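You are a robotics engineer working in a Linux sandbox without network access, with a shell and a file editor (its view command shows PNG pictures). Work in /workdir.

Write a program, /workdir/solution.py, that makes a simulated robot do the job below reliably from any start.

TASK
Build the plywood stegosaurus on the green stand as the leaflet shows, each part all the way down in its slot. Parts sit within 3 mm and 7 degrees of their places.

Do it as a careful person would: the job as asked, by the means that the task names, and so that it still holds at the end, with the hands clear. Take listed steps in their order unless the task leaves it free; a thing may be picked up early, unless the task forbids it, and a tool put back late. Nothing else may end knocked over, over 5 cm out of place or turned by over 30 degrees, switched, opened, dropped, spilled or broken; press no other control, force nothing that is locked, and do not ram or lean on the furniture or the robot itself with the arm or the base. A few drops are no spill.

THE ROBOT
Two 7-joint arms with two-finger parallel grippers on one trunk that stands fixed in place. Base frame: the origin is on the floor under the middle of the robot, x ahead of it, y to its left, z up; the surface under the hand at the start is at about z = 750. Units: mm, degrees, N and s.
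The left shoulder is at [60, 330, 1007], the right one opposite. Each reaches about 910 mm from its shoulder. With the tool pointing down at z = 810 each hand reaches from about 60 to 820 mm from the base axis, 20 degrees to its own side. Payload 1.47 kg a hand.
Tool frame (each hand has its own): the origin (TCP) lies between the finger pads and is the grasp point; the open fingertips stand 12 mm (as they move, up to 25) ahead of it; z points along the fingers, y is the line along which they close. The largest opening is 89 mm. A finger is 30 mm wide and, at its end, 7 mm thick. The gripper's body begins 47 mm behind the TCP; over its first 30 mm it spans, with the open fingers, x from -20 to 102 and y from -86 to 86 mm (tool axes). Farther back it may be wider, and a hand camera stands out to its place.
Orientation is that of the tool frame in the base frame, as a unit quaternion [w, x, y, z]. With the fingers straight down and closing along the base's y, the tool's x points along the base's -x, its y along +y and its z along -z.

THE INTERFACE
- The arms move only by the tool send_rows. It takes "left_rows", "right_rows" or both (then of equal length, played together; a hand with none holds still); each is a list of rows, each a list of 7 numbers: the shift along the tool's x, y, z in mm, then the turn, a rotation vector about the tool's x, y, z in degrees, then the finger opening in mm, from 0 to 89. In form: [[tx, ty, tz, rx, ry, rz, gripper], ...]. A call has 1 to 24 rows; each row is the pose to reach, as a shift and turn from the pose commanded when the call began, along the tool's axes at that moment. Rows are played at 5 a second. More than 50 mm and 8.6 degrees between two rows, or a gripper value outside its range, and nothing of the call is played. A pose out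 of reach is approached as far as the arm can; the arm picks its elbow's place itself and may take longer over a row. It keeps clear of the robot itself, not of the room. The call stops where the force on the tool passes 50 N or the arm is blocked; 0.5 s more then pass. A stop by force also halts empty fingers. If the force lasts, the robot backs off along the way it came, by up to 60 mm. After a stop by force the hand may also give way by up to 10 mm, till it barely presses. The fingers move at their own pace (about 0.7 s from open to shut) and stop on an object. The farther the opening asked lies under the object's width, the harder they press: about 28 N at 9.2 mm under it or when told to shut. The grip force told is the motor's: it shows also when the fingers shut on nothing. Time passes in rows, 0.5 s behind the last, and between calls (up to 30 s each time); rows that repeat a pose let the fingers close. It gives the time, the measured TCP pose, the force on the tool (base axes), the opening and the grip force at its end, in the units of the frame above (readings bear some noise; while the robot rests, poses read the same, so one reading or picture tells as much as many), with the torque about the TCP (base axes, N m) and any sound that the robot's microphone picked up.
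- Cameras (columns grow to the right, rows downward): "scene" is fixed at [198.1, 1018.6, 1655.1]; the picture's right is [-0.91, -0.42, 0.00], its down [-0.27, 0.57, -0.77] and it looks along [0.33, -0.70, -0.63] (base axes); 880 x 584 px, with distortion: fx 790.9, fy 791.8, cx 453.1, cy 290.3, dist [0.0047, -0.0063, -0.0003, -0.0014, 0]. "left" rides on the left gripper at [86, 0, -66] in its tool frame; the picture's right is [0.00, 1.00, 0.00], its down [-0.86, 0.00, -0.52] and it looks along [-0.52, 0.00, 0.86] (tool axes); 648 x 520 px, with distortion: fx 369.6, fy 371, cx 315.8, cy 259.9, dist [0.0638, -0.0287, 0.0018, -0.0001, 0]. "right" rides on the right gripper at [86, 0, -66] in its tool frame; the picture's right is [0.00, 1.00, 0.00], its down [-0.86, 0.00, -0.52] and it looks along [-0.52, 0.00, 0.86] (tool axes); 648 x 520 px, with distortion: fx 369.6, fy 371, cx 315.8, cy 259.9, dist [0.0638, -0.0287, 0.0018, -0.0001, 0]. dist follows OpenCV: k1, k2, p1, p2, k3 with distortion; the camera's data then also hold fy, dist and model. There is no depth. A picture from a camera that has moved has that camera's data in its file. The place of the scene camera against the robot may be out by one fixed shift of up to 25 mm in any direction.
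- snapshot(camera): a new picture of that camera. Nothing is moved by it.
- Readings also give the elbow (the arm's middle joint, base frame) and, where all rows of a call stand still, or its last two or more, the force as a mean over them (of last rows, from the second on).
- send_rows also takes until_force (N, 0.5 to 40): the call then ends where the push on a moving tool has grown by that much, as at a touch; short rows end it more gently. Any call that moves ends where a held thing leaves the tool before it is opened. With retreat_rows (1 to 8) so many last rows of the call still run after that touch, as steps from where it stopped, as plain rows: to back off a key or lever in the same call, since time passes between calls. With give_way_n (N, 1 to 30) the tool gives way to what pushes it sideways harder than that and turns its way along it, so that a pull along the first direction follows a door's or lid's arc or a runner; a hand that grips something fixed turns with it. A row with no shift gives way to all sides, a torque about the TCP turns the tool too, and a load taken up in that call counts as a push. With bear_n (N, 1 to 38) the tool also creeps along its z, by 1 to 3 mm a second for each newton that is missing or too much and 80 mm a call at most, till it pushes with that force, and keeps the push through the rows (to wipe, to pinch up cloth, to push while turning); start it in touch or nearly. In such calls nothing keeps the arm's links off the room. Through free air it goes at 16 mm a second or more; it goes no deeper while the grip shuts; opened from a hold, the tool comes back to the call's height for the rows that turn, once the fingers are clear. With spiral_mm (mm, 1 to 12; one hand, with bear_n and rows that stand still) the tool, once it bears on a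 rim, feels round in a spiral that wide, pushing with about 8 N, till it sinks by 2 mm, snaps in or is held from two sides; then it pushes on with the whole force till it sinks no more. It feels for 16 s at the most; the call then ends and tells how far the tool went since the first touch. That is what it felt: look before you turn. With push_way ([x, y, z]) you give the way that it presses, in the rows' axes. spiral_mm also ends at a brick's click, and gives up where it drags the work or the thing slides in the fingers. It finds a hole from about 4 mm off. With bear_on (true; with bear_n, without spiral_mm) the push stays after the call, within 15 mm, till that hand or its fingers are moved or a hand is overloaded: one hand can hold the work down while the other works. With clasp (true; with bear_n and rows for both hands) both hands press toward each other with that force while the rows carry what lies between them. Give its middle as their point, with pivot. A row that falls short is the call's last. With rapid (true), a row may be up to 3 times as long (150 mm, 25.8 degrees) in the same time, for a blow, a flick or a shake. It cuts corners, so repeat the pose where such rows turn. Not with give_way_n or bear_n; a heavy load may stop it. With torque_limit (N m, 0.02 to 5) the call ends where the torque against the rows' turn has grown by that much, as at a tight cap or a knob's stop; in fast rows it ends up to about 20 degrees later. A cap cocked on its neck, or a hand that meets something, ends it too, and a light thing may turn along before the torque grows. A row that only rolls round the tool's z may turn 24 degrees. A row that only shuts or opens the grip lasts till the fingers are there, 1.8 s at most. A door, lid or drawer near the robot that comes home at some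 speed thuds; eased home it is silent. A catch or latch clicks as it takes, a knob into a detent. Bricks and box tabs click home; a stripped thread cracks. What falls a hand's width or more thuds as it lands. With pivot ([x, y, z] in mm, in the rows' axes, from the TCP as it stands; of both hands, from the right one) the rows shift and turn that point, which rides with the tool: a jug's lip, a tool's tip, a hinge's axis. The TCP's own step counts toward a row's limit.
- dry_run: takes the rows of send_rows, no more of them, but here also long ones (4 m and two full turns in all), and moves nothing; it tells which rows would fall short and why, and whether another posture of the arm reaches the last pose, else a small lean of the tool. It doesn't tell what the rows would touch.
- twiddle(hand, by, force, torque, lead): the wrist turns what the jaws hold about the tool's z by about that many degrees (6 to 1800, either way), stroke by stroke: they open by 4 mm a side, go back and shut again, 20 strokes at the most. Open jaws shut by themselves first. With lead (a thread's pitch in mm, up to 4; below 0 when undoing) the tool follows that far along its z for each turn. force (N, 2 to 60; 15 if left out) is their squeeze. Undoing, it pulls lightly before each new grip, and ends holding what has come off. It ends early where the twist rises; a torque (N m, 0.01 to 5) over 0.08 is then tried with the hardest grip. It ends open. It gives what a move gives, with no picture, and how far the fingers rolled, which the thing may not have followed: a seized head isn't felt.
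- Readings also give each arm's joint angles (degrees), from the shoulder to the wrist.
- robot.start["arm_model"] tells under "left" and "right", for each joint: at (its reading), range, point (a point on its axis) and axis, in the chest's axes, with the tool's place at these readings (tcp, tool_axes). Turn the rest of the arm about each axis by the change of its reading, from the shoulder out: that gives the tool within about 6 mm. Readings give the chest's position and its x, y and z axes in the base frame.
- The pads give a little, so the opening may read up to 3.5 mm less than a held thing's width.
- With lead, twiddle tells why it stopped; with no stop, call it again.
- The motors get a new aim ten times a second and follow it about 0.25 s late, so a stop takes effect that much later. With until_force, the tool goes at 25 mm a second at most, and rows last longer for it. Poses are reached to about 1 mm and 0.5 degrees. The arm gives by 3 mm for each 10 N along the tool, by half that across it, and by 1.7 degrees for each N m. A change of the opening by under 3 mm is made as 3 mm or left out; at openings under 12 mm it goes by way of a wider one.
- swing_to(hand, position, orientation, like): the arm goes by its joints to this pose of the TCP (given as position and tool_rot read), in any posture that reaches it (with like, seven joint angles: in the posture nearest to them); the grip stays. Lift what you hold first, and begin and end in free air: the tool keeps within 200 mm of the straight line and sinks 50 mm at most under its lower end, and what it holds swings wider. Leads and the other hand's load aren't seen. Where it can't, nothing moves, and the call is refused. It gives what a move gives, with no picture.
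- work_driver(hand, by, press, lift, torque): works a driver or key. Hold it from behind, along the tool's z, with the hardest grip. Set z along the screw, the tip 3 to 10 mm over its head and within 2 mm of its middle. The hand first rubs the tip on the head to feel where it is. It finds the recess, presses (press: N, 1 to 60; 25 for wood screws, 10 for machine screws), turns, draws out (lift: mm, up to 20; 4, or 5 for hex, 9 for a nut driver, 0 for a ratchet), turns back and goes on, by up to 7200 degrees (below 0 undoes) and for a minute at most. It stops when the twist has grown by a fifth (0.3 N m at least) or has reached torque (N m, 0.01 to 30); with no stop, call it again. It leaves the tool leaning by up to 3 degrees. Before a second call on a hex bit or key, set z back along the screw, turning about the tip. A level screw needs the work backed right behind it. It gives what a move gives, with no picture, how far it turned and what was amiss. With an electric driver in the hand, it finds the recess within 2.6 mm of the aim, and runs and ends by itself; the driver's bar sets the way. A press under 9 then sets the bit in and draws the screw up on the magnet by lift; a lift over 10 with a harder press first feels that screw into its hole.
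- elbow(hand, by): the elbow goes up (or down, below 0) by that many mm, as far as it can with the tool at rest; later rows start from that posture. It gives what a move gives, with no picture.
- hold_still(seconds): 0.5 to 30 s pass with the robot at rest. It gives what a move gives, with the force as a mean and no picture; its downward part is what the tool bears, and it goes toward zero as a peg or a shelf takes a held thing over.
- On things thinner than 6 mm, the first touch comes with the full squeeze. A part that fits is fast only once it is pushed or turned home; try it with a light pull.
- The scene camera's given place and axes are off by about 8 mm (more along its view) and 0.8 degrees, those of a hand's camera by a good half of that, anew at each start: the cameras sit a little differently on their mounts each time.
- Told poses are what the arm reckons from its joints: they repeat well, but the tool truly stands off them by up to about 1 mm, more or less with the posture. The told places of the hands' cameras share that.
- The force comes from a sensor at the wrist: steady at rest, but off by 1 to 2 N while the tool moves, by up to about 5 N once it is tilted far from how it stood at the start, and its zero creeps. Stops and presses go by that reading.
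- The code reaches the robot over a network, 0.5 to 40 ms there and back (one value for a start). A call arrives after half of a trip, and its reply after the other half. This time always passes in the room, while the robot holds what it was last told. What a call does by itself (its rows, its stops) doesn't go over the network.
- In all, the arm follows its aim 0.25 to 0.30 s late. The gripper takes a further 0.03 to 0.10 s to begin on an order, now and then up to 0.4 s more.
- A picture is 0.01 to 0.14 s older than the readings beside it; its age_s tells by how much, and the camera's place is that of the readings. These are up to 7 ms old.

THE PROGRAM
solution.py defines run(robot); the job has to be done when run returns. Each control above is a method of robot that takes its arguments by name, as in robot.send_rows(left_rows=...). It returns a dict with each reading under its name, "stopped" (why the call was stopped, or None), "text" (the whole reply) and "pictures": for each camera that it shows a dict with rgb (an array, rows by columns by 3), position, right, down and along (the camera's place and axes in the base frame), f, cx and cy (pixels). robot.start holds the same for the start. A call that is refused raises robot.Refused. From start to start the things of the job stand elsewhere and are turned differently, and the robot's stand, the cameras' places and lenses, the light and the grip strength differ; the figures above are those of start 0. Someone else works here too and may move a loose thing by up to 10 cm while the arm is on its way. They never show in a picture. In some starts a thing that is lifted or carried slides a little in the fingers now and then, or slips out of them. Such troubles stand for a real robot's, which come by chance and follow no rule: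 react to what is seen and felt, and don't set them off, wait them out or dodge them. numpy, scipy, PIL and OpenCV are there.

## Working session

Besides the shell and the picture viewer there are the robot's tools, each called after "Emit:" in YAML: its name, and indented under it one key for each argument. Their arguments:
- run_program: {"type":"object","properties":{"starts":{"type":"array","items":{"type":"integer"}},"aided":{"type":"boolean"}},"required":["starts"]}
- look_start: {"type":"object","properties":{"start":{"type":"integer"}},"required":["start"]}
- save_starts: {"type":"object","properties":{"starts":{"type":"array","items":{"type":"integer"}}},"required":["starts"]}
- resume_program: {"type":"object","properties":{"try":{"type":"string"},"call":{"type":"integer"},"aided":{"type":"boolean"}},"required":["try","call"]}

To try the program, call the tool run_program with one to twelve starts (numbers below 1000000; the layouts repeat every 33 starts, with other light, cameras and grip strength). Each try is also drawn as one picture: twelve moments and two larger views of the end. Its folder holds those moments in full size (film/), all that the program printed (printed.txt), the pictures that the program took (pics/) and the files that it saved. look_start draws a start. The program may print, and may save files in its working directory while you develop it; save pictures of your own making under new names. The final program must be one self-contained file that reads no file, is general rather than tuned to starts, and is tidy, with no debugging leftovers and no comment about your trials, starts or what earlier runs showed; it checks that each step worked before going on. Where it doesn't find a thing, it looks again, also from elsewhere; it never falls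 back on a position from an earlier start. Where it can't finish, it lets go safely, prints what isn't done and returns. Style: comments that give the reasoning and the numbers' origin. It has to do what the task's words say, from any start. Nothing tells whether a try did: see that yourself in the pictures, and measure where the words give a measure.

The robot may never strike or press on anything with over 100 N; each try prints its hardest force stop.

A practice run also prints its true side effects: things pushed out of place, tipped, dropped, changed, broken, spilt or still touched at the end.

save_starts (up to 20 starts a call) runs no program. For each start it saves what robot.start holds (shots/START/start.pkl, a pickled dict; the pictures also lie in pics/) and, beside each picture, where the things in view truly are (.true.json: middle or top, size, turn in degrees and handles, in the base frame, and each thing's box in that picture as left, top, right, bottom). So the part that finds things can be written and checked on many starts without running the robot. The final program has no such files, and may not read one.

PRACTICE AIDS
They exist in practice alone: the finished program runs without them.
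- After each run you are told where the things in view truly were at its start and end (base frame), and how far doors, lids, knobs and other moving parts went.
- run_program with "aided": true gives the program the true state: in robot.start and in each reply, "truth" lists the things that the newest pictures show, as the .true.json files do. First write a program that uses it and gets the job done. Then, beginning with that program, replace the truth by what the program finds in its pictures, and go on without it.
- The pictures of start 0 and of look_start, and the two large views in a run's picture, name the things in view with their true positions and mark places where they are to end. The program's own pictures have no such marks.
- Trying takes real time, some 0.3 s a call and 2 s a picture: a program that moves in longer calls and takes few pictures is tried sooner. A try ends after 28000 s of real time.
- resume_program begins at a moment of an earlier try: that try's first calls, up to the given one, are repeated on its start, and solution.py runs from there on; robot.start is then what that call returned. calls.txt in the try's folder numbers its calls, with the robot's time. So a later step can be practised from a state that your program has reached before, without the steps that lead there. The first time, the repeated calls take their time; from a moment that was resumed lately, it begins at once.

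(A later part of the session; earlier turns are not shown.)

```bash
cd /workdir && sed -n 1750,2150p solution.py
```

```text
    """Grips across the rim from the part's upper face, the fingertips level with its lower one."""
    rim = part.slabs[0].lifted(part.slabs[0].rim(1), [0])
    facing = turn(x=90 * np.sign(part.pose[2, 1]))
    for tilt, angle in itertools.product((0, 15, -15, 30, -30), range(0, 180, 15)):
        frame = facing @ turn(z=angle)
        across = carry(inverse(frame), rim)[:, 0]
        depth = thickness(part) / 2 - 0.3 - 15 * abs(np.sin(np.radians(tilt)))
        for x in np.arange(max(across.min(), -110) - 12, min(across.max(), 110) + 12, 3):
            tips = frame @ shift(x, 0, depth) @ turn(y=tilt)
            span = pinch(carry(inverse(tips), rim))
            if span:
                low, high, askew = span
                yield Grip(tips @ shift(y=(low + high) / 2), high - low, 2 + abs(tilt) / 5 + 10 * askew)


def way_out(tool):
    """The steepest way along which open fingers slide off what lies between them."""
    return unit(UP - tool[2, 1] * tool[:3, 1])


def leaned(arm, part, lean):
    """The part's pose if it leans by so many degrees toward the arm, about its foot."""
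    toward = np.sign(carry(inverse(part.pose), arm.chain.shoulder)[1])
    return part.pose @ turn(x=-toward * lean)


def coming_in(arm, part, grip, lean):
    """Where the open hand comes down: leaning, but with the part midway between its pads."""
    taken, pad = leaned(arm, part, lean) @ grip.tips, (0, 0, -10)
    return shift(*(carry(part.pose @ grip.tips, pad) - carry(taken, pad))) @ taken @ inverse(grip.tips) @ grip.tool


def gets_at(space, tool, width, room):
    """Whether the open hand has this much room all the way down to this pose."""
    if tool[2, 2] > -STEEP or any(np.less(distance(tool, old), (6, 12)).all() for old in space.arm.tried):
        return False
    space, way = space.opened(width + WAY_IN), way_out(tool)
    return all(space.to_things(shift(*(way * back)) @ tool, 5) > room for back in (0, 12, 30, 55))


def reaches(arm, *poses):
    """Whether the arm can go straight through these poses."""
    joints = arm.chain.solve(poses[0])
    for a, b in zip(poses, poses[1:]):
        for pose in between(a, b, 100, 25):
            joints = None if joints is None else arm.chain.solve(pose, joints)
    return joints is not None


def rise_over(part, grip):
    """How far the fingers have to go out to be 12 mm clear of the part."""
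    tips = carry(part.pose @ grip.tips, [(-15, 0, 0), (15, 0, 0)])
    way = way_out(part.pose @ grip.tool)
    return (carry(part.pose, part.corners) @ way).max() - (tips @ way).min() + 12


def can_lift(arm, tool, rise):
    lifted = shift(*((rise + 4) * way_out(tool))) @ tool
    return reaches(arm, tool, lifted, raised(arm, lifted, 120))


def can_lower(arm, tool):
    return reaches(arm, tool, shift(z=120) @ tool)


def ways_round(part, pose, seat):
    """All but the backbone and the skull fit either way round; the lesser turn comes first."""
    return sorted((seat, seat @ turn(z=180)) if part.name in HALF_OUTLINES else (seat,),
                  key=lambda put: distance(pose, put)[1])


def seat_space(bench, arm, part, seat):
    """The space for the hand as it lets go of the part in its seat."""
    others = [body for body in bench.obstacles if body is not part]
    return Space(arm, others).around(seat[:3, 3]).opened(thickness(part) + WAY_OUT)


def seat_grips(bench, arm, part, seat):
    """For each tilt, lists of the grips with which this arm could set the part in, with their room.

    There is a list for each way round of the part and of the hand. They are worked out on demand.
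    """
    space = seat_space(bench, arm, part, seat)

    @functools.cache
    def lists(tilt):
        grips, found = [grip.both_ways() for grip in top_grips(part, tilt)], []
        for put, side in itertools.product(ways_round(part, part.pose, seat), (0, 1)):
            rooms = [(both[side], space.to_things(put @ both[side].tool, 5)) for both in grips]
            rooms = [(grip, room) for grip, room in rooms if room > 1]
            if rooms and can_lower(arm, put @ rooms[0][0].tool):
                found.append(rooms)
        return found
    return lists


def direct_grip(bench, arm, part, seat):
    """A grip that suits both where the part is and its seat, with the lean that it takes; or None.

    The upright hand reaches 715 mm. Farther off it tilts in the part's plane, which the part
    doesn't notice, and only if that won't do does it make the part lean.
    """
    here, lists = Space(arm, bench.obstacles).around(part.middle), seat_grips(bench, arm, part, seat)
    far = np.hypot(*(part.middle - arm.chain.shoulder)[:2]) > 660
    slants = sorted(itertools.product(range(0, 11 if far else 1, 2), TILTS), key=lambda s: 12 * s[0] + abs(s[1]))
    for least, (lean, tilt) in itertools.product((2.5, 1.0), slants):
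        if (part.pose @ turn(y=tilt))[2, 2] < STEEP:
            continue
        for rooms in lists(tilt):
            tools = ((grip, coming_in(arm, part, grip, lean)) for grip, room in rooms if room > least)
            clear = ((grip, tool) for grip, tool in tools if gets_at(here, tool, grip.width, least))
            for grip, tool in itertools.islice(clear, 1):
                if can_lift(arm, tool, rise_over(part, grip)):
                    return grip, lean
    return None


class Takers:
    """The grips with which an arm could take a part out of the other hand and set it in."""

    def __init__(self, bench, arm, part, seat):
        lists = seat_grips(bench, arm, part, seat)
        rated = [(rank + abs(tilt) / 2, grip) for tilt in (0, 20, -20, 40, -40) for rooms in lists(tilt)
                 for rank, (grip, room) in enumerate(rooms) if room > 2 and pad_area(part, grip.tips) > 90]
        self.grips = [grip for _, grip in sorted(rated, key=lambda each: each[0])]
        self.backs = np.array([inverse(grip.tool) for grip in self.grips]).reshape(-1, 4, 4)
        self.boxes = hand_boxes(thickness(part) + WAY_IN)

    def beside(self, tool, width, room):
        """Those that leave this room to a hand that holds the part at this pose, also as it opens."""
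        dots = np.vstack([hand_dots(round(gap)) for gap in (width, width + WAY_OUT)])
        fingers, hand = (carry(tool, dots[dots[:, 2] > back]) for back in (5, -150))
        # A quick sieve first: are the holding fingertips in the way of the taking ones?
        seen = np.abs(self.backs[:, :3, :3] @ fingers[::3].T + self.backs[:, :3, 3:] + [[0], [0], [50]])
        free = ~(seen < np.c_[[15, self.boxes[4, 3], self.boxes[4, 5] + 50]] + room).all(1).any(1)
        across = self.backs[:, 2, :3] @ tool[:3, 2] < 0.5
        for number in np.flatnonzero(free & across)[:30]:
            if box_distance(self.boxes, carry(self.backs[number], hand)) > room:
                yield self.grips[number]


def first_grip(bench, arm, part, seat):
    """Any grip that gets the part up, if possible one that leaves room for the other hand; or None."""
    others = [body for body in bench.obstacles if body is not part]
    here, beside = (Space(arm, things).around(part.middle) for things in (bench.obstacles, others))
    takers, fallback = Takers(bench, arm.other, part, seat), None
    middle = part.slabs[0].lifted(part.slabs[0].grid(3), [0]).mean(0)
    grips = sorted(itertools.chain(face_grips(part), rim_grips(part)),
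                   key=lambda grip: np.linalg.norm(grip.tips[:3, 3] - middle) + 8 * grip.flaws)
    for (room, spare), both in itertools.product(((2.5, 6), (2.5, 3.5), (1.0, 3.5)), grips):
        for grip in both.both_ways():
            # The fingertips may come down to what the part lies on, so the room is measured higher up.
            tool = part.pose @ grip.tool
            high = shift(*(way_out(tool) * (room + 0.5))) @ tool
            if gets_at(here, high, grip.width, room) and beside.opened(grip.width + 1).to_things(high, 5) > 0.7:
                useful = next(takers.beside(grip.tool, grip.width, spare), None)
                if (useful or not fallback) and can_lift(arm, tool, rise_over(part, grip)):
                    if useful:
                        return grip, 0
                    fallback = grip, 0
    return fallback


# ----------------------------------------------------------------------------------------------
# Taking a part, handing it over and laying it down
# ----------------------------------------------------------------------------------------------

# How far a part may be off (mm along, degrees about its x, y and z) ...
IN_RACK = (3, 0.3, 0.1, 2, 0.1, 0.5)  # in a groove
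IN_HAND = (3, 0.5, 3, 0.4, 3, 0.4)  # between the pads, by its faces
BY_RIM = (3, 2, 3, 5, 5, 5)  # between the pads, by its rim
IN_SLOT = (0.5, 0.5, 0.5, 1, 1, 1)  # in the model, since it was last seen
JUST_SET = (1, 1, 4, 2, 3, 2)  # in the model, when it is first seen there
STAND_OFF = 95.0  # from here on the hands may come closer to each other than on the way


def face_on(arm, pose, aways, elevations, slants):
    """Choices of view onto the face of an upright part, from the arm's own side first."""
    toward = np.sign(carry(inverse(pose), arm.chain.shoulder)[1])
    choices = [(abs(slant) / 20 + 2 * (side < 0) + high + far + 5 * (roll == 0),
                (away, heading(pose) + 90 * toward * side + slant, elevation, roll))
               for far, away in enumerate(aways) for high, elevation in enumerate(elevations)
               for side in (1, -1) for size in slants for slant in {size, -size} for roll in (180, 0)]
    return [choice for _, choice in sorted(choices)]


def sight(bench, arm, part):
    """Make sure of a part that should stand in a rack or in the model."""
    root = part.lineage()[-1]
    upper = part.dots[part.dots[:, 2] > 0.4 * part.corners[:, 2].max()][::5]
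    choices = face_on(arm, part.pose, (230, 290), (48, 58, 68), (0, 25, 50))
    view = bench.look_at(arm, carry(part.pose, upper), choices)
    if not bench.check(root, view):
        raise Failed(f"the {root.name} had to be found anew")
    leeway = JUST_SET if root is bench.stand else IN_RACK
    fit = Fit([view], bench.family(root), bench.things, {root: on_table(1, 0.3), part: leeway})
    if fit.matched(part) < 0.3:
        fit.undo()
        bench.lose(part)
        raise Failed(f"the {part.name} isn't where it should be")


def take(bench, part, seat):
    """Pick a part up from wherever it is; the arm that then holds it."""
    arms = bench.nearest_arms(part.middle)
    if part.parent is None:
        search(bench, part)
    else:
        sight(bench, arms[0], part)
    for planner, arm in itertools.product((direct_grip, first_grip), bench.nearest_arms(part.middle)):
        plan = planner(bench, arm, part, seat)
        if plan:
            pick(bench, arm, part, *plan)
            return arm
    for arm in arms:
        arm.tried = []
    if part.parent is None:
        nudge(bench, part)
    raise Failed(f"there was no way to grip the {part.name}")


def ways_into_the_open(bench, part):
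    """Level directions in which 50 mm take a loose part into the open and into reach; best first."""
    dots = carry(part.pose, part.dots)
    crowd = np.vstack([carry(body.pose, body.dots) for body in bench.obstacles if body is not part])
    crowd = crowd[crowd[:, 2] > dots[:, 2].min() + 2]  # what it lies on isn't in its way
    nearest, overhead, rated = KDTree(crowd).query, KDTree(crowd[:, :2]).query, []
    for way in (turn(z=bearing)[:3, 0] for bearing in range(0, 360, 20)):
        end = part.middle + 50 * way
        knocks = sum((nearest(dots + mm * way)[0] < 2).sum() for mm in range(5, 51, 5))
        room = np.minimum(overhead((dots + 50 * way)[:, :2])[0], 40).mean()
        far = min(np.hypot(*(end - arm.chain.shoulder)[:2]) for arm in bench.arms.values())
        if end[0] > NEAREST_X + 30:
            rated.append((knocks / 5 - room + max(far - 650, 0) / 2, way))
    return [way for _, way in sorted(rated, key=lambda each: each[0])]


def pokes(bench, arm, part, way):
    """Pairs of poses between which the shut fingertips would push on the part's rim, 1 mm off the ground."""
    dots, others = carry(part.pose, part.dots), [body for body in bench.obstacles if body is not part]
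    own, rest = (Space(arm, things).around(part.middle).opened(0) for things in ([part], others))
    along, across = ((dots - dots.mean(0)) @ axis for axis in (way, np.cross(UP, way)))
    lanes = (np.flatnonzero(np.abs(across - off) < 3) for off in (0, 10, -10, 20, -20))
    spots = [dots[lane[along[lane].argmin()]] for lane in lanes if len(lane)]
    for spot, lean, bearing, back in itertools.product(spots, (0, 30, 50, 62), range(0, 360, 45), (5, 10, 18)):
        tool = turn(z=bearing) @ turn(y=lean) @ DOWN
        corners = carry(tool, own.corners)
        tip = corners[corners[:, 2] < corners[:, 2].min() + 0.1].mean(0)
        tool = shift(*(np.r_[spot[:2], max(spot[2] - 4, dots[:, 2].min() + 1.2)] - back * way - tip)) @ tool

        def clear(pose):
            return rest.to_things(shift(z=1.5) @ pose, 5) > 2

        coming = [tool @ shift(z=-mm) for mm in (0, 30, 70)]
        if all(own.hand_distance(pose, own.dots) > 1.5 and clear(pose) for pose in coming):
            going = list(itertools.takewhile(clear, (shift(*(mm * way)) @ tool for mm in range(5, back + 55, 5))))
            if 5 * len(going) > back + 15 and reaches(arm, coming[-1], tool, going[-1]):
                yield tool, going[-1]


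def nudge(bench, part):
    """Push a part that can't be gripped to where it may be. A fingertip on top would only slide."""
    plans = ((arm, *poke) for way in ways_into_the_open(bench, part)[:9] for arm in bench.nearest_arms(part.middle)
             for poke in itertools.islice(pokes(bench, arm, part, way), 2))
    for arm, first, last in itertools.islice(plans, 6):
        arm.set_fingers(0)
        if travel(arm, lambda: [first @ shift(z=-70)], bench.obstacles):
            feel_to(arm, first, (4,))
            arm.move(last, speed=25, until_force=10)
            part.local = shift(*(arm.pose[:2, 3] - first[:2, 3])) @ part.local
            arm.move(first, first @ shift(z=-70), speed=60)
            return


def pick(bench, arm, part, grip, lean):
    """Come down round the part, grip it and draw it out. The opening tells whether it is held."""
    root, tool = part.lineage()[-1], coming_in(arm, part, grip, lean)
    way, space = way_out(tool), Space(arm, bench.obstacles).opened(WIDE_OPEN)
    rise = rise_over(part, grip)
    while space.to_things(shift(*(way * rise)) @ tool) < 8 and can_lift(arm, tool, rise + 5):
        rise += 5
    above = shift(*(way * rise))

    # A last look from just above: nothing may have been shifted while the hand was on its way.
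    arm.tried.append(tool)
    bench.go(arm, above @ tool)
    arm.set_fingers(WIDE_OPEN)
    if root is part:
        recheck(bench, part, arm.look())
    elif not bench.check(root, arm.look(), slack=3):
        raise Failed(f"the {root.name} had to be found anew")
    tool, taken = coming_in(arm, part, grip, lean), leaned(arm, part, lean) @ grip.tool

    arm.set_fingers(grip.width + WAY_IN)
    arm.move(shift(*(way * (rise - 8))) @ tool, until_force=8)
    if feel_to(arm, tool, (5, 7)) < 2.5:
        arm.move(*[taken] * (lean > 0), speed=40)
        arm.set_fingers(0)
    if abs(arm.gap - grip.width) > 3 + 0.15 * grip.width:
        arm.set_fingers(grip.width + WAY_IN)
        arm.move(above @ tool, speed=100)
        bench.lose(part)
        raise Failed(f"the fingers missed the {part.name}")

    # The backbone has no play in its holder, which a lean tips up: both are drawn in, by 40 mm at
    # the most, till they stand upright within reach.
    if root is bench.racks["holder"] and lean > 2:
        upright = part.pose @ grip.tool
        inward = unit((upright[:3, 2] - tool[:3, 2]) * (1, 1, 0))
        drawn = next((mm for mm in range(10, 40, 5) if can_lift(arm, shift(*(mm * inward)) @ upright, 40)), 40)
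        root.local = shift(*(drawn * inward)) @ root.local
        taken = part.pose @ grip.tool
        arm.move(taken, speed=20)
    bench.lose(part)
    arm.hold(part, grip.tool)
    arm.move(shift(*(15 * (UP if root is part else way_out(taken)))) @ taken, speed=40)


def feel_to(arm, goal, forces):
    """Creep to the goal, trying with each of these forces in turn; how many mm short it stays."""
    for force in forces:
        if arm.move(goal, speed=25, until_force=force):
            break
    return distance(arm.pose, goal)[0]


def slid_poses(part):
    """Other poses that a held part may have in its own plane: slid about the pads, or turned round."""
    pad, middle = shift(*carry(inverse(part.local), (0, 0, 15))), shift(*part.corners.mean(0))
    steps = [pad @ shift(x, 0, z) @ turn(y=angle) @ inverse(pad)
             for x, z, angle in itertools.product((0, 7, -7), (0, -7, -14), (0, 14, -14, 28, -28))]
    steps += [middle @ turn(y=angle) @ inverse(middle) for angle in range(40, 321, 20)]
    return [part.local @ step for step in steps]


def fit_held(arm, views, scene, bodies=(), free=()):
    """Fit the held part in the hand, along with other things; whether it is there.

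    If it matches poorly, the fit is begun from other poses too. Views that see it edge on tell too
    little of those, and may only refine what is known.
    """
    part, eyes = arm.held, np.array([view.enter()[:3, 3] for view in views])
    faced = np.abs(unit(eyes - part.middle) @ part.pose[:3, 1]).max() > 0.25
    leeway = np.array(IN_HAND if abs(part.local[1, 1]) > 0.9 else BY_RIM) / (1 if faced else 3)
    others = slid_poses(part)
    part.parent = next((view.tool for view in views if view.mount is arm.mount), arm.tool)
    free = {**dict(free), **{view.tool: VIEW_LEEWAY for view in views}, part: leeway}
    fit = Fit(views, [*bodies, part], scene, free, (10, 6, 3, 2))
    if faced and fit.count(part)[1] > 12 and fit.matched(part) < 0.5:
        best = fit.matched(part) + 0.15, part.local
        for pose in others:
            part.local = pose
            share = Fit(views, [part], scene, {part: 2 * leeway}, (9, 5, 2), spacing=5).matched()
            best = max(best, (share, part.local), key=lambda result: result[0])
        part.local = best[1]
        fit = Fit(views, [*bodies, part], scene, free, (4, 2))
    there = not fit.lacks(part)
    part.parent = arm.tool
    return there


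def meetings(bench, giver, grip):
    """Poses of the held part in which both hands get at it with ease, pointing down and at each other."""
    part, arms = giver.held, (giver, giver.other)
    first, second = inverse(part.local)[:3, 2], grip.tool[:3, 2]
    across = unit(first - second) * np.sign(giver.chain.shoulder[1])
    down = unit(np.cross(np.cross(across, first + second + 0.05 * grip.tool[:3, 0]), across))
    level = inverse(from_axes(grip.tips[:3, 3], [np.cross(across, down), -across, -down]))
    spaces = [Space(arm, [body for body in bench.obstacles if body is not part]) for arm in arms]
    # Behind the model first, where there is bare table below.
    for behind, roll, yaw, pitch in itertools.product((130, 60), (0, 20, -20), (0, 25, -25), (-20, -50)):
        pose = shift(WORK_X + behind, WORK_Y, TABLE + 270) @ turn(z=yaw) @ turn(y=pitch) @ turn(x=roll) @ level
        tools, links = (pose @ inverse(part.local), pose @ grip.tool), []
        for arm, space, tool in zip(arms, spaces, tools):
            postures = [arm.chain.solve(tool @ shift(z=back)) for back in (-STAND_OFF, 15)]
            if (any(joints is None or arm.chain.ease(joints) < 15 for joints in postures)
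                    or np.abs(postures[0] - postures[1]).max() > 60 or space.to_things(tool) < ROOM + 10):
                break
            links.append(link_points(arm.chain, postures[1]))
        if len(links) == 2 and cdist(*links).min() > 2 * LINK_RADIUS + ROOM_BETWEEN_HANDS:
            yield pose


def meet(bench, giver, seat):
    """Bring both hands together for a hand-over; the grip that the other hand is to take."""
    part, taker = giver.held, giver.other
    grips = Takers(bench, taker, part, seat).beside(inverse(part.local), giver.gap, 2.5)
    plans = ((grip, pose) for grip in itertools.islice(grips, 10)
             for pose in itertools.islice(meetings(bench, giver, grip), 2))
    for grip, pose in itertools.islice(plans, 6):
        giver.reserved = []
        if travel(giver, lambda: [pose @ inverse(part.local)], bench.obstacles):
            giver.reserve()
            if travel(taker, lambda: [part.pose @ grip.tool @ shift(z=-STAND_OFF)], bench.obstacles):
                return grip
    giver.reserved = []
    lay_down(bench, giver)
    raise Failed(f"the {part.name} can't be handed over as it is held")


def hand_over(bench, giver, seat):
```

```bash
cd /workdir && sed -n 2150,2509p solution.py
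```

```text
def hand_over(bench, giver, seat):
    """The other hand takes the part with a grip that suits its seat; that arm."""
    part, taker = giver.held, giver.other
    bench.go(taker, resting_pose(taker))
    taker.set_fingers(thickness(part) + 2 * WAY_IN)
    giver.move(raised(giver, giver.pose, max(CROSSING - giver.pose[2, 3], 0)))
    fit_held(giver, [giver.look()], bench.things)
    grip = meet(bench, giver, seat)
    for back in (45, 30):
        taker.move(part.pose @ grip.tool @ shift(z=-back), speed=80, until_force=8)
        fit_held(giver, [giver.look(), taker.look()], bench.things)
    taker.set_fingers(grip.width + WAY_IN)
    if feel_to(taker, part.pose @ grip.tool, (5,)) < 2.5:
        taker.set_fingers(0)
    if abs(taker.gap - grip.width) > 3:
        taker.set_fingers(grip.width + WAY_IN)
        taker.move(part.pose @ grip.tool @ shift(z=-STAND_OFF), speed=100)
        raise Failed(f"the {taker.side} hand missed the {part.name}")
    taker.hold(giver.let_go(), grip.tool)
    giver.set_fingers(min(giver.gap + WAY_OUT, WIDE_OPEN))
    giver.move(giver.pose @ shift(z=-15), speed=40)
    giver.move(giver.pose @ shift(z=15 - STAND_OFF))
    giver.reserved = []
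    taker.reserve()
    go_to_rest(giver, bench.obstacles)
    taker.reserved = []
    return taker


def lay_down(bench, arm):
    """Put the held part on the bare table, as flat as the grip allows."""
    part, space = arm.held, Space(arm, bench.obstacles)
    slant = 45 if abs(part.local[1, 1]) > 0.9 else 0
    side = np.sign(arm.chain.shoulder[1])
    spots = itertools.product(range(400, 700, 40), side * np.arange(-120, 440, 40))
    for (x, y), yaw in itertools.product(sorted(spots, key=lambda spot: np.hypot(*(arm.pose[:2, 3] - spot))),
                                         (180, 90, -90)):
        tool = turn(z=yaw) @ DOWN @ turn(x=slant)
        tool = shift(x, y, TABLE + 1 - carry(tool, space.corners)[:, 2].min()) @ tool
        above = shift(z=25) @ tool
        if (space.hand_distance(tool, space.dots) > 45 and can_lower(arm, tool)
                and travel(arm, lambda: [above], bench.obstacles)):
            feel_to(arm, tool, (4,))
            arm.let_go()
            arm.set_fingers(min(arm.gap + 2 * WAY_IN, WIDE_OPEN))
            arm.move(arm.pose @ shift(z=-40), shift(z=40) @ arm.pose @ shift(z=-40), speed=80)
            return
    raise Failed(f"there is no room to lay the {part.name} down")


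# ----------------------------------------------------------------------------------------------
# Setting a part in. The hand's own camera sees it edge on, the other hand's sees its face.
# ----------------------------------------------------------------------------------------------

# How far above its seat a part first meets its slot. Ribs and rings reach it with their cheeks.
ENGAGED = {"hind leg": 11, "foreleg": 11, "backbone": 29, "skull": 16}
CAUGHT = 6  # this near to its seat, any part is at least 3 mm into its slot both ways
# A slot takes a part that is about 1 mm off, and the hand comes to rest within about half of that.
DITHERS = ((0, 0), (0, 0.8), (0, -0.8), (0.9, 0), (-0.9, 0))
PECKS = (3.5, 3.5, 5, 7)  # N, round by round; in motion the force reads up to 2 N wrong


def seat_error(part, seat):
    """How far a part is from its seat, in mm and degrees."""
    return distance(ways_round(part, part.local, seat)[0], part.local)


def release_height(bench, arm, seat):
    """How near to this seat the part can be brought as it is held, or None if not near enough.

    The slots are half a millimetre wider than the plywood, so a part sinks the rest by itself.
    """
    part = arm.held
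    tool, space = seat @ inverse(part.local), seat_space(bench, arm, part, seat)
    if abs(part.local[1, 1]) < 0.9 or not can_lower(arm, tool):
        return None
    return next((height for height in (0.3, 1.5, 3, 5) if space.to_things(shift(z=height) @ tool, 5) > 0.8), None)


def turn_to_suit(bench, arm, seat):
    """Whether the held part can be set in; one that fits either way round is counted as it suits."""
    part = arm.held
    choices = [(release_height(bench, arm, put), put) for put in ways_round(part, part.pose, seat)]
    choices = [choice for choice in choices if choice[0] is not None]
    if choices:
        part.local = part.local @ inverse(min(choices, key=lambda choice: choice[0])[1]) @ seat
    return bool(choices)


def watch(bench, arm, seat):
    """The other hand's view of the held part's face, as it will hang over its seat."""
    part, other = arm.held, arm.other
    lower = part.dots[np.abs(part.dots[:, 0]) < 25] if part.name == "backbone" else part.dots
    points = carry(seat @ shift(z=30), lower[lower[:, 2] < np.median(lower[:, 2])][::3])
    aways = (330, 380) if part.name == "backbone" else (260, 300, 350)
    choices = face_on(other, seat, aways, (30, 40, 50), (20, 40, 60))
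    view = bench.look_at(other, points, choices)
    if view:
        return view

    # The holding arm bars the way, so it steps back till the other one is in place.
    poses = list(itertools.islice(bench.viewpoints(other, points, choices), 5))
    station, reserved, arm.reserved = arm.pose, arm.reserved, []
    if not bench.view_from(other, lambda: poses):
        raise Failed(f"the {other.side} hand gets no view of the {part.name}'s slot")
    other.reserve()
    bench.go(arm, station)
    arm.reserved = reserved
    return other.look()


def spine_stages(model, seat):
    """The backbone's way down, as pairs of poses against its seat.

    A leg can lean by 3 degrees in its holes, which puts its notch 5 mm off. So the backbone goes
    tail first onto the hind leg, takes that along to reach the foreleg, and then rights them both.
    """
    def onto(name, x, depth, tilt):
        leg = next(body for body in model if body.name == name)
        floor = carry(inverse(seat) @ leg.local, (0, 0, HALF_OUTLINES[name][-1][1]))
        mouth = np.interp(x, SPINE[:, 0], SPINE[:, 2])
        return shift(floor[0], 0, notch_floor(x) - depth) @ turn(y=-tilt) @ shift(-x, 0, -mouth)

    return [(onto("hind leg", -LEGS_AT, -17, 3), onto("hind leg", -LEGS_AT, 5.5, 3)),
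            (onto("foreleg", LEGS_AT, -3.3, 3), onto("foreleg", LEGS_AT, 5.5, 0)),
            (shift(z=9.5), shift(z=CAUGHT))]


class Fitting:
    """One try at setting the held part in its seat on a support."""

    def __init__(self, bench, arm, support, seat):
        self.bench, self.arm, self.part, self.support, self.seat = bench, arm, arm.held, support, seat
        self.model, self.engaged = bench.family(bench.stand), ENGAGED.get(arm.held.name, 27)
        self.error = np.eye(4)  # where the arm is told to be, against where it is seen to be
        joints = self.model[1:] if self.part.name == "backbone" else support.lineage()[:-1]
        self.loose = {bench.stand: on_table(2, 0.5), **dict.fromkeys(joints, IN_SLOT)}

    @property
    def goal(self):
        return self.support.pose @ self.seat

    def tool_for(self, pose):
        """Where to send the tool to have the part in this pose against its seat."""
        return self.error @ self.goal @ pose @ inverse(self.part.local)

    def over(self, height):
        return self.tool_for(shift(z=height))

    def carry_out(self):
        """Bring the part over its seat, line it up by sight, lower it and let go."""
        arm, hover = self.arm, self.engaged + 4
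        top = max(carry(body.pose, body.corners)[:, 2].max() for body in self.model)
        clear = max(top - self.goal[2, 3], self.engaged) + 15
        self.bench.go(arm, self.over(clear))
        arm.reserve(self.over(0), self.over(clear / 2), self.over(clear + 60))
        self.measure(watch(self.bench, arm, self.goal))
        arm.move(self.over(clear))
        arm.move(self.over(hover), speed=100)
        for force in PECKS:
            self.measure(arm.other.look(), arm.look())
            if distance(arm.pose, self.over(hover))[0] < 2.5 and self.lower(force):
                return self.release()
            arm.move(self.over(hover), speed=20)
        arm.move(self.over(clear), speed=100)
        raise Failed(f"the {self.part.name} doesn't go into its slot")

    def measure(self, *views):
        """Fit the model and the held part to these views; the holding hand's own one comes last."""
        if not self.bench.check(self.bench.stand, views[0], slack=4):
            raise Failed("the stand had to be found anew")
        if not fit_held(self.arm, views, self.bench.things, self.model, self.loose):
            raise Failed(f"the {self.part.name} doesn't show in the hand")
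        self.height = release_height(self.bench, self.arm, self.goal)
        if self.height is None:
            raise Failed(f"the {self.part.name} has slid too far in the fingers")
        if views[-1].mount is self.arm.mount:
            self.error = views[-1].told @ inverse(views[-1].tool.local)

    def lower(self, force):
        """Whether the part goes down to its seat, and is then seen to be there."""
        arm, stages = self.arm, [(shift(z=self.engaged + 3), shift(z=CAUGHT))]
        if self.part.name == "backbone":
            stages = spine_stages(self.model, self.seat)
        if not all(self.peck(start, end, force) for start, end in stages):
            return False
        level = self.over(self.height)[2, 3]
        for push in (5, 8, 12):  # straight down from where the slot has led it
            arm.move(shift(z=level - arm.pose[2, 3]) @ arm.pose, speed=12, until_force=push)
            if arm.pose[2, 3] < level + 1.2:
                break
        self.measure(arm.other.look(), arm.look())
        return arm.pose[2, 3] < level + 3 and distance(inverse(self.error) @ self.part.pose, self.goal)[0] < 7

    def peck(self, start, end, force):
        """Ease the part from one pose to the other; where it lands on a rim, try a little beside.

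        The touch is light and the way back slow, as a part that jams would lift the model with it.
        """
        for aside in DITHERS:
            first, last = (self.tool_for(shift(*aside) @ pose) for pose in (start, end))
            self.arm.move(first, speed=20)
            if self.sinks_to(last, force):
                return True
            self.arm.move(first, speed=15)
        return False

    def sinks_to(self, last, force):
        """Whether the tool gets down to this pose without pressing on the model.

        Beyond the legs, 0.5 N on a rim tips the backbone. That can't be felt, but it shows. So there
        the other hand looks every 2 mm, before the backbone has risen far enough to jam on a leg.
        """
        overhangs = self.support.name == "backbone" and abs(self.seat[0, 3]) > LEGS_AT
        for height in (4, 2, 0) if overhangs else (0,):
            stop = shift(z=height) @ last
            through = self.arm.move(stop, speed=8, until_force=force) or self.arm.pose[2, 3] < stop[2, 3] + 1
            if not through or (overhangs and self.tipped()):
                return False
        return True

    def tipped(self):
        """Whether the seat is seen to have dipped by more than thrice what one view may be off."""
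        view, before = self.arm.other.look(), self.goal
        free = {view.tool: VIEW_LEEWAY, self.support: (3, 1, 5, 1, 3, 1)}
        fit = Fit([view], self.model, self.bench.things, free, (12, 6, 3, 2))
        dip = before[2, 3] - self.goal[2, 3]
        fit.undo()
        return dip > 1.5

    def release(self):
        """Let go, draw back, and measure where the part has come to rest."""
        arm, part = self.arm, self.part
        arm.let_go().put(self.goal, self.support)
        arm.tried, arm.other.tried = [], []
        arm.set_fingers(thickness(part) + WAY_OUT)
        arm.move(shift(z=45) @ arm.pose, speed=80)
        views = [arm.other.look(), arm.look()]
        free = {**self.loose, **{view.tool: VIEW_LEEWAY for view in views}, part: JUST_SET}
        if Fit(views, self.model + [part], self.bench.things, free, (10, 6, 3, 2)).matched(part) < 0.35:
            self.bench.lose(part)
            raise Failed(f"the {part.name} isn't in its slot")


# ----------------------------------------------------------------------------------------------
# The job
# ----------------------------------------------------------------------------------------------

ROUNDS, ATTEMPTS = 5, 4  # passes through the leaflet, and tries at one step in each


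def prepare(bench):
    """Find everything, and bring the stand to where both hands can work on it."""
    views = bench.survey([bench.stand, *bench.racks.values()])
    bench.calibrate(views)
    bench.leaflet = locate_leaflet(bench.racks["holder"], views, bench.things)
    bench.parts[-1].local = bench.racks["plate rack"].pose @ shift(0, -80, 8)
    with contextlib.suppress(Failed):  # for now the skull is only sought to keep clear of it
        search(bench, bench.parts[-1])
    bring_stand(bench)
    bench.calibrate(bench.calibration_views())


def assign(bench):
    """The leaflet's steps, each as a part of the kit, the body that it goes on and its seat there."""
    spare, steps = list(bench.parts), []
    for kind, on, seat in leaflet_steps():
        part = next(part for part in spare if part.name == kind)
        spare.remove(part)
        steps.append((part, bench.stand if on is None else steps[on][0], seat))
    return steps


def is_home(part, support, seat):
    """Within 3 mm and 7 degrees is asked; the rest is a margin for the measurement."""
    apart, askew = seat_error(part, seat)
    return part.parent is support and apart < 2.2 and askew < 5.5


def fit_part(bench, part, support, seat):
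    """One step of the leaflet. Whatever goes wrong, the part is looked for and tried again."""
    for _ in range(ATTEMPTS):
        try:
            arm = bench.holder(part) or take(bench, part, support.pose @ seat)
            if not turn_to_suit(bench, arm, support.pose @ seat):
                arm = hand_over(bench, arm, support.pose @ seat)
            if turn_to_suit(bench, arm, support.pose @ seat):
                Fitting(bench, arm, support, seat).carry_out()
            if is_home(part, support, seat):
                return
        except Failed as trouble:
            print(f"{trouble}; trying again")
        finally:
            for arm in bench.arms.values():
                arm.reserved = []
    raise Failed(f"the {part.name} hasn't gone into its place")


def inspect(bench):
    """Measure the whole model from its four corners; a part that doesn't show there is lost."""
    stand, views = bench.stand, []
    for x, bearing in ((-110, 125), (-110, -125), (70, 55), (70, -55)):
        points = carry(stand.pose, [(x + along, 0, 110) for along in (-70, 0, 70)])
        choices = [(away, heading(stand.pose) + bearing + off, elevation, 180)
                   for elevation in (35, 45, 55) for away in (300, 260) for off in (0, 15, -15, 30, -30)]
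        looks = (bench.look_at(arm, points, choices) for arm in bench.nearest_arms(points[1]))
        views += itertools.islice(filter(None, looks), 1)
    if not bench.check(stand, views[-1] if views else None):
        raise Failed("the stand had to be found anew")
    parts = bench.family(stand)[1:]
    free = {stand: on_table(2, 0.5), **{view.tool: VIEW_LEEWAY for view in views}, **dict.fromkeys(parts, IN_SLOT)}
    for part in list(filter(Fit(views, bench.family(stand), bench.things, free, (6, 3, 2)).lacks, parts)):
        bench.lose(part)


@contextlib.contextmanager
def reported(robot):
    """Tell of a trouble and go on."""
    try:
        yield
    except (Failed, robot.Refused) as trouble:
        print(trouble)


def empty_hands(robot, bench):
    """Lay down whatever is still held after a step that has failed."""
    for arm in bench.arms.values():
        with reported(robot):
            if arm.held:
                lay_down(bench, arm)


def build(robot, bench, steps):
    """Go through the steps in their order and inspect the result, till it is right or rounds run out."""
    for _ in range(ROUNDS):
        with reported(robot):
            for step in steps:
                if not is_home(*step):
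                    fit_part(bench, *step)
        empty_hands(robot, bench)
        with reported(robot):
            inspect(bench)
            if all(is_home(*step) for step in steps):
                return


def run(robot):
    """Do the job, take both hands clear and tell how it stands."""
    bench = Bench(robot)
    steps = assign(bench)
    for _ in range(ATTEMPTS):
        with reported(robot):
            prepare(bench)
            build(robot, bench, steps)
            break
    for arm in bench.arms.values():
        with reported(robot):
            go_to_rest(arm, bench.obstacles)
    missing = [part.name for part, support, seat in steps if not is_home(part, support, seat)]
    print(f"Not in place: {', '.join(missing)}" if missing else "The stegosaurus is built.")
```

```bash
cd /workdir && cp solution.py /tmp/final_candidate_1.py && md5sum solution.py && grep -n "open(\|pickle\|truth\|imwrite\|import os\|import time" solution.py; grep -n "print(" solution.py
```

```text
8b50a2b3d7aa8406bfa6f1fc71491f36  solution.py
1971:def ways_into_the_open(bench, part):
2012:    plans = ((arm, *poke) for way in ways_into_the_open(bench, part)[:9] for arm in bench.nearest_arms(part.middle)
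2441:            print(f"{trouble}; trying again")
2471:        print(trouble)
2509:    print(f"Not in place: {', '.join(missing)}" if missing else "The stegosaurus is built.")
```

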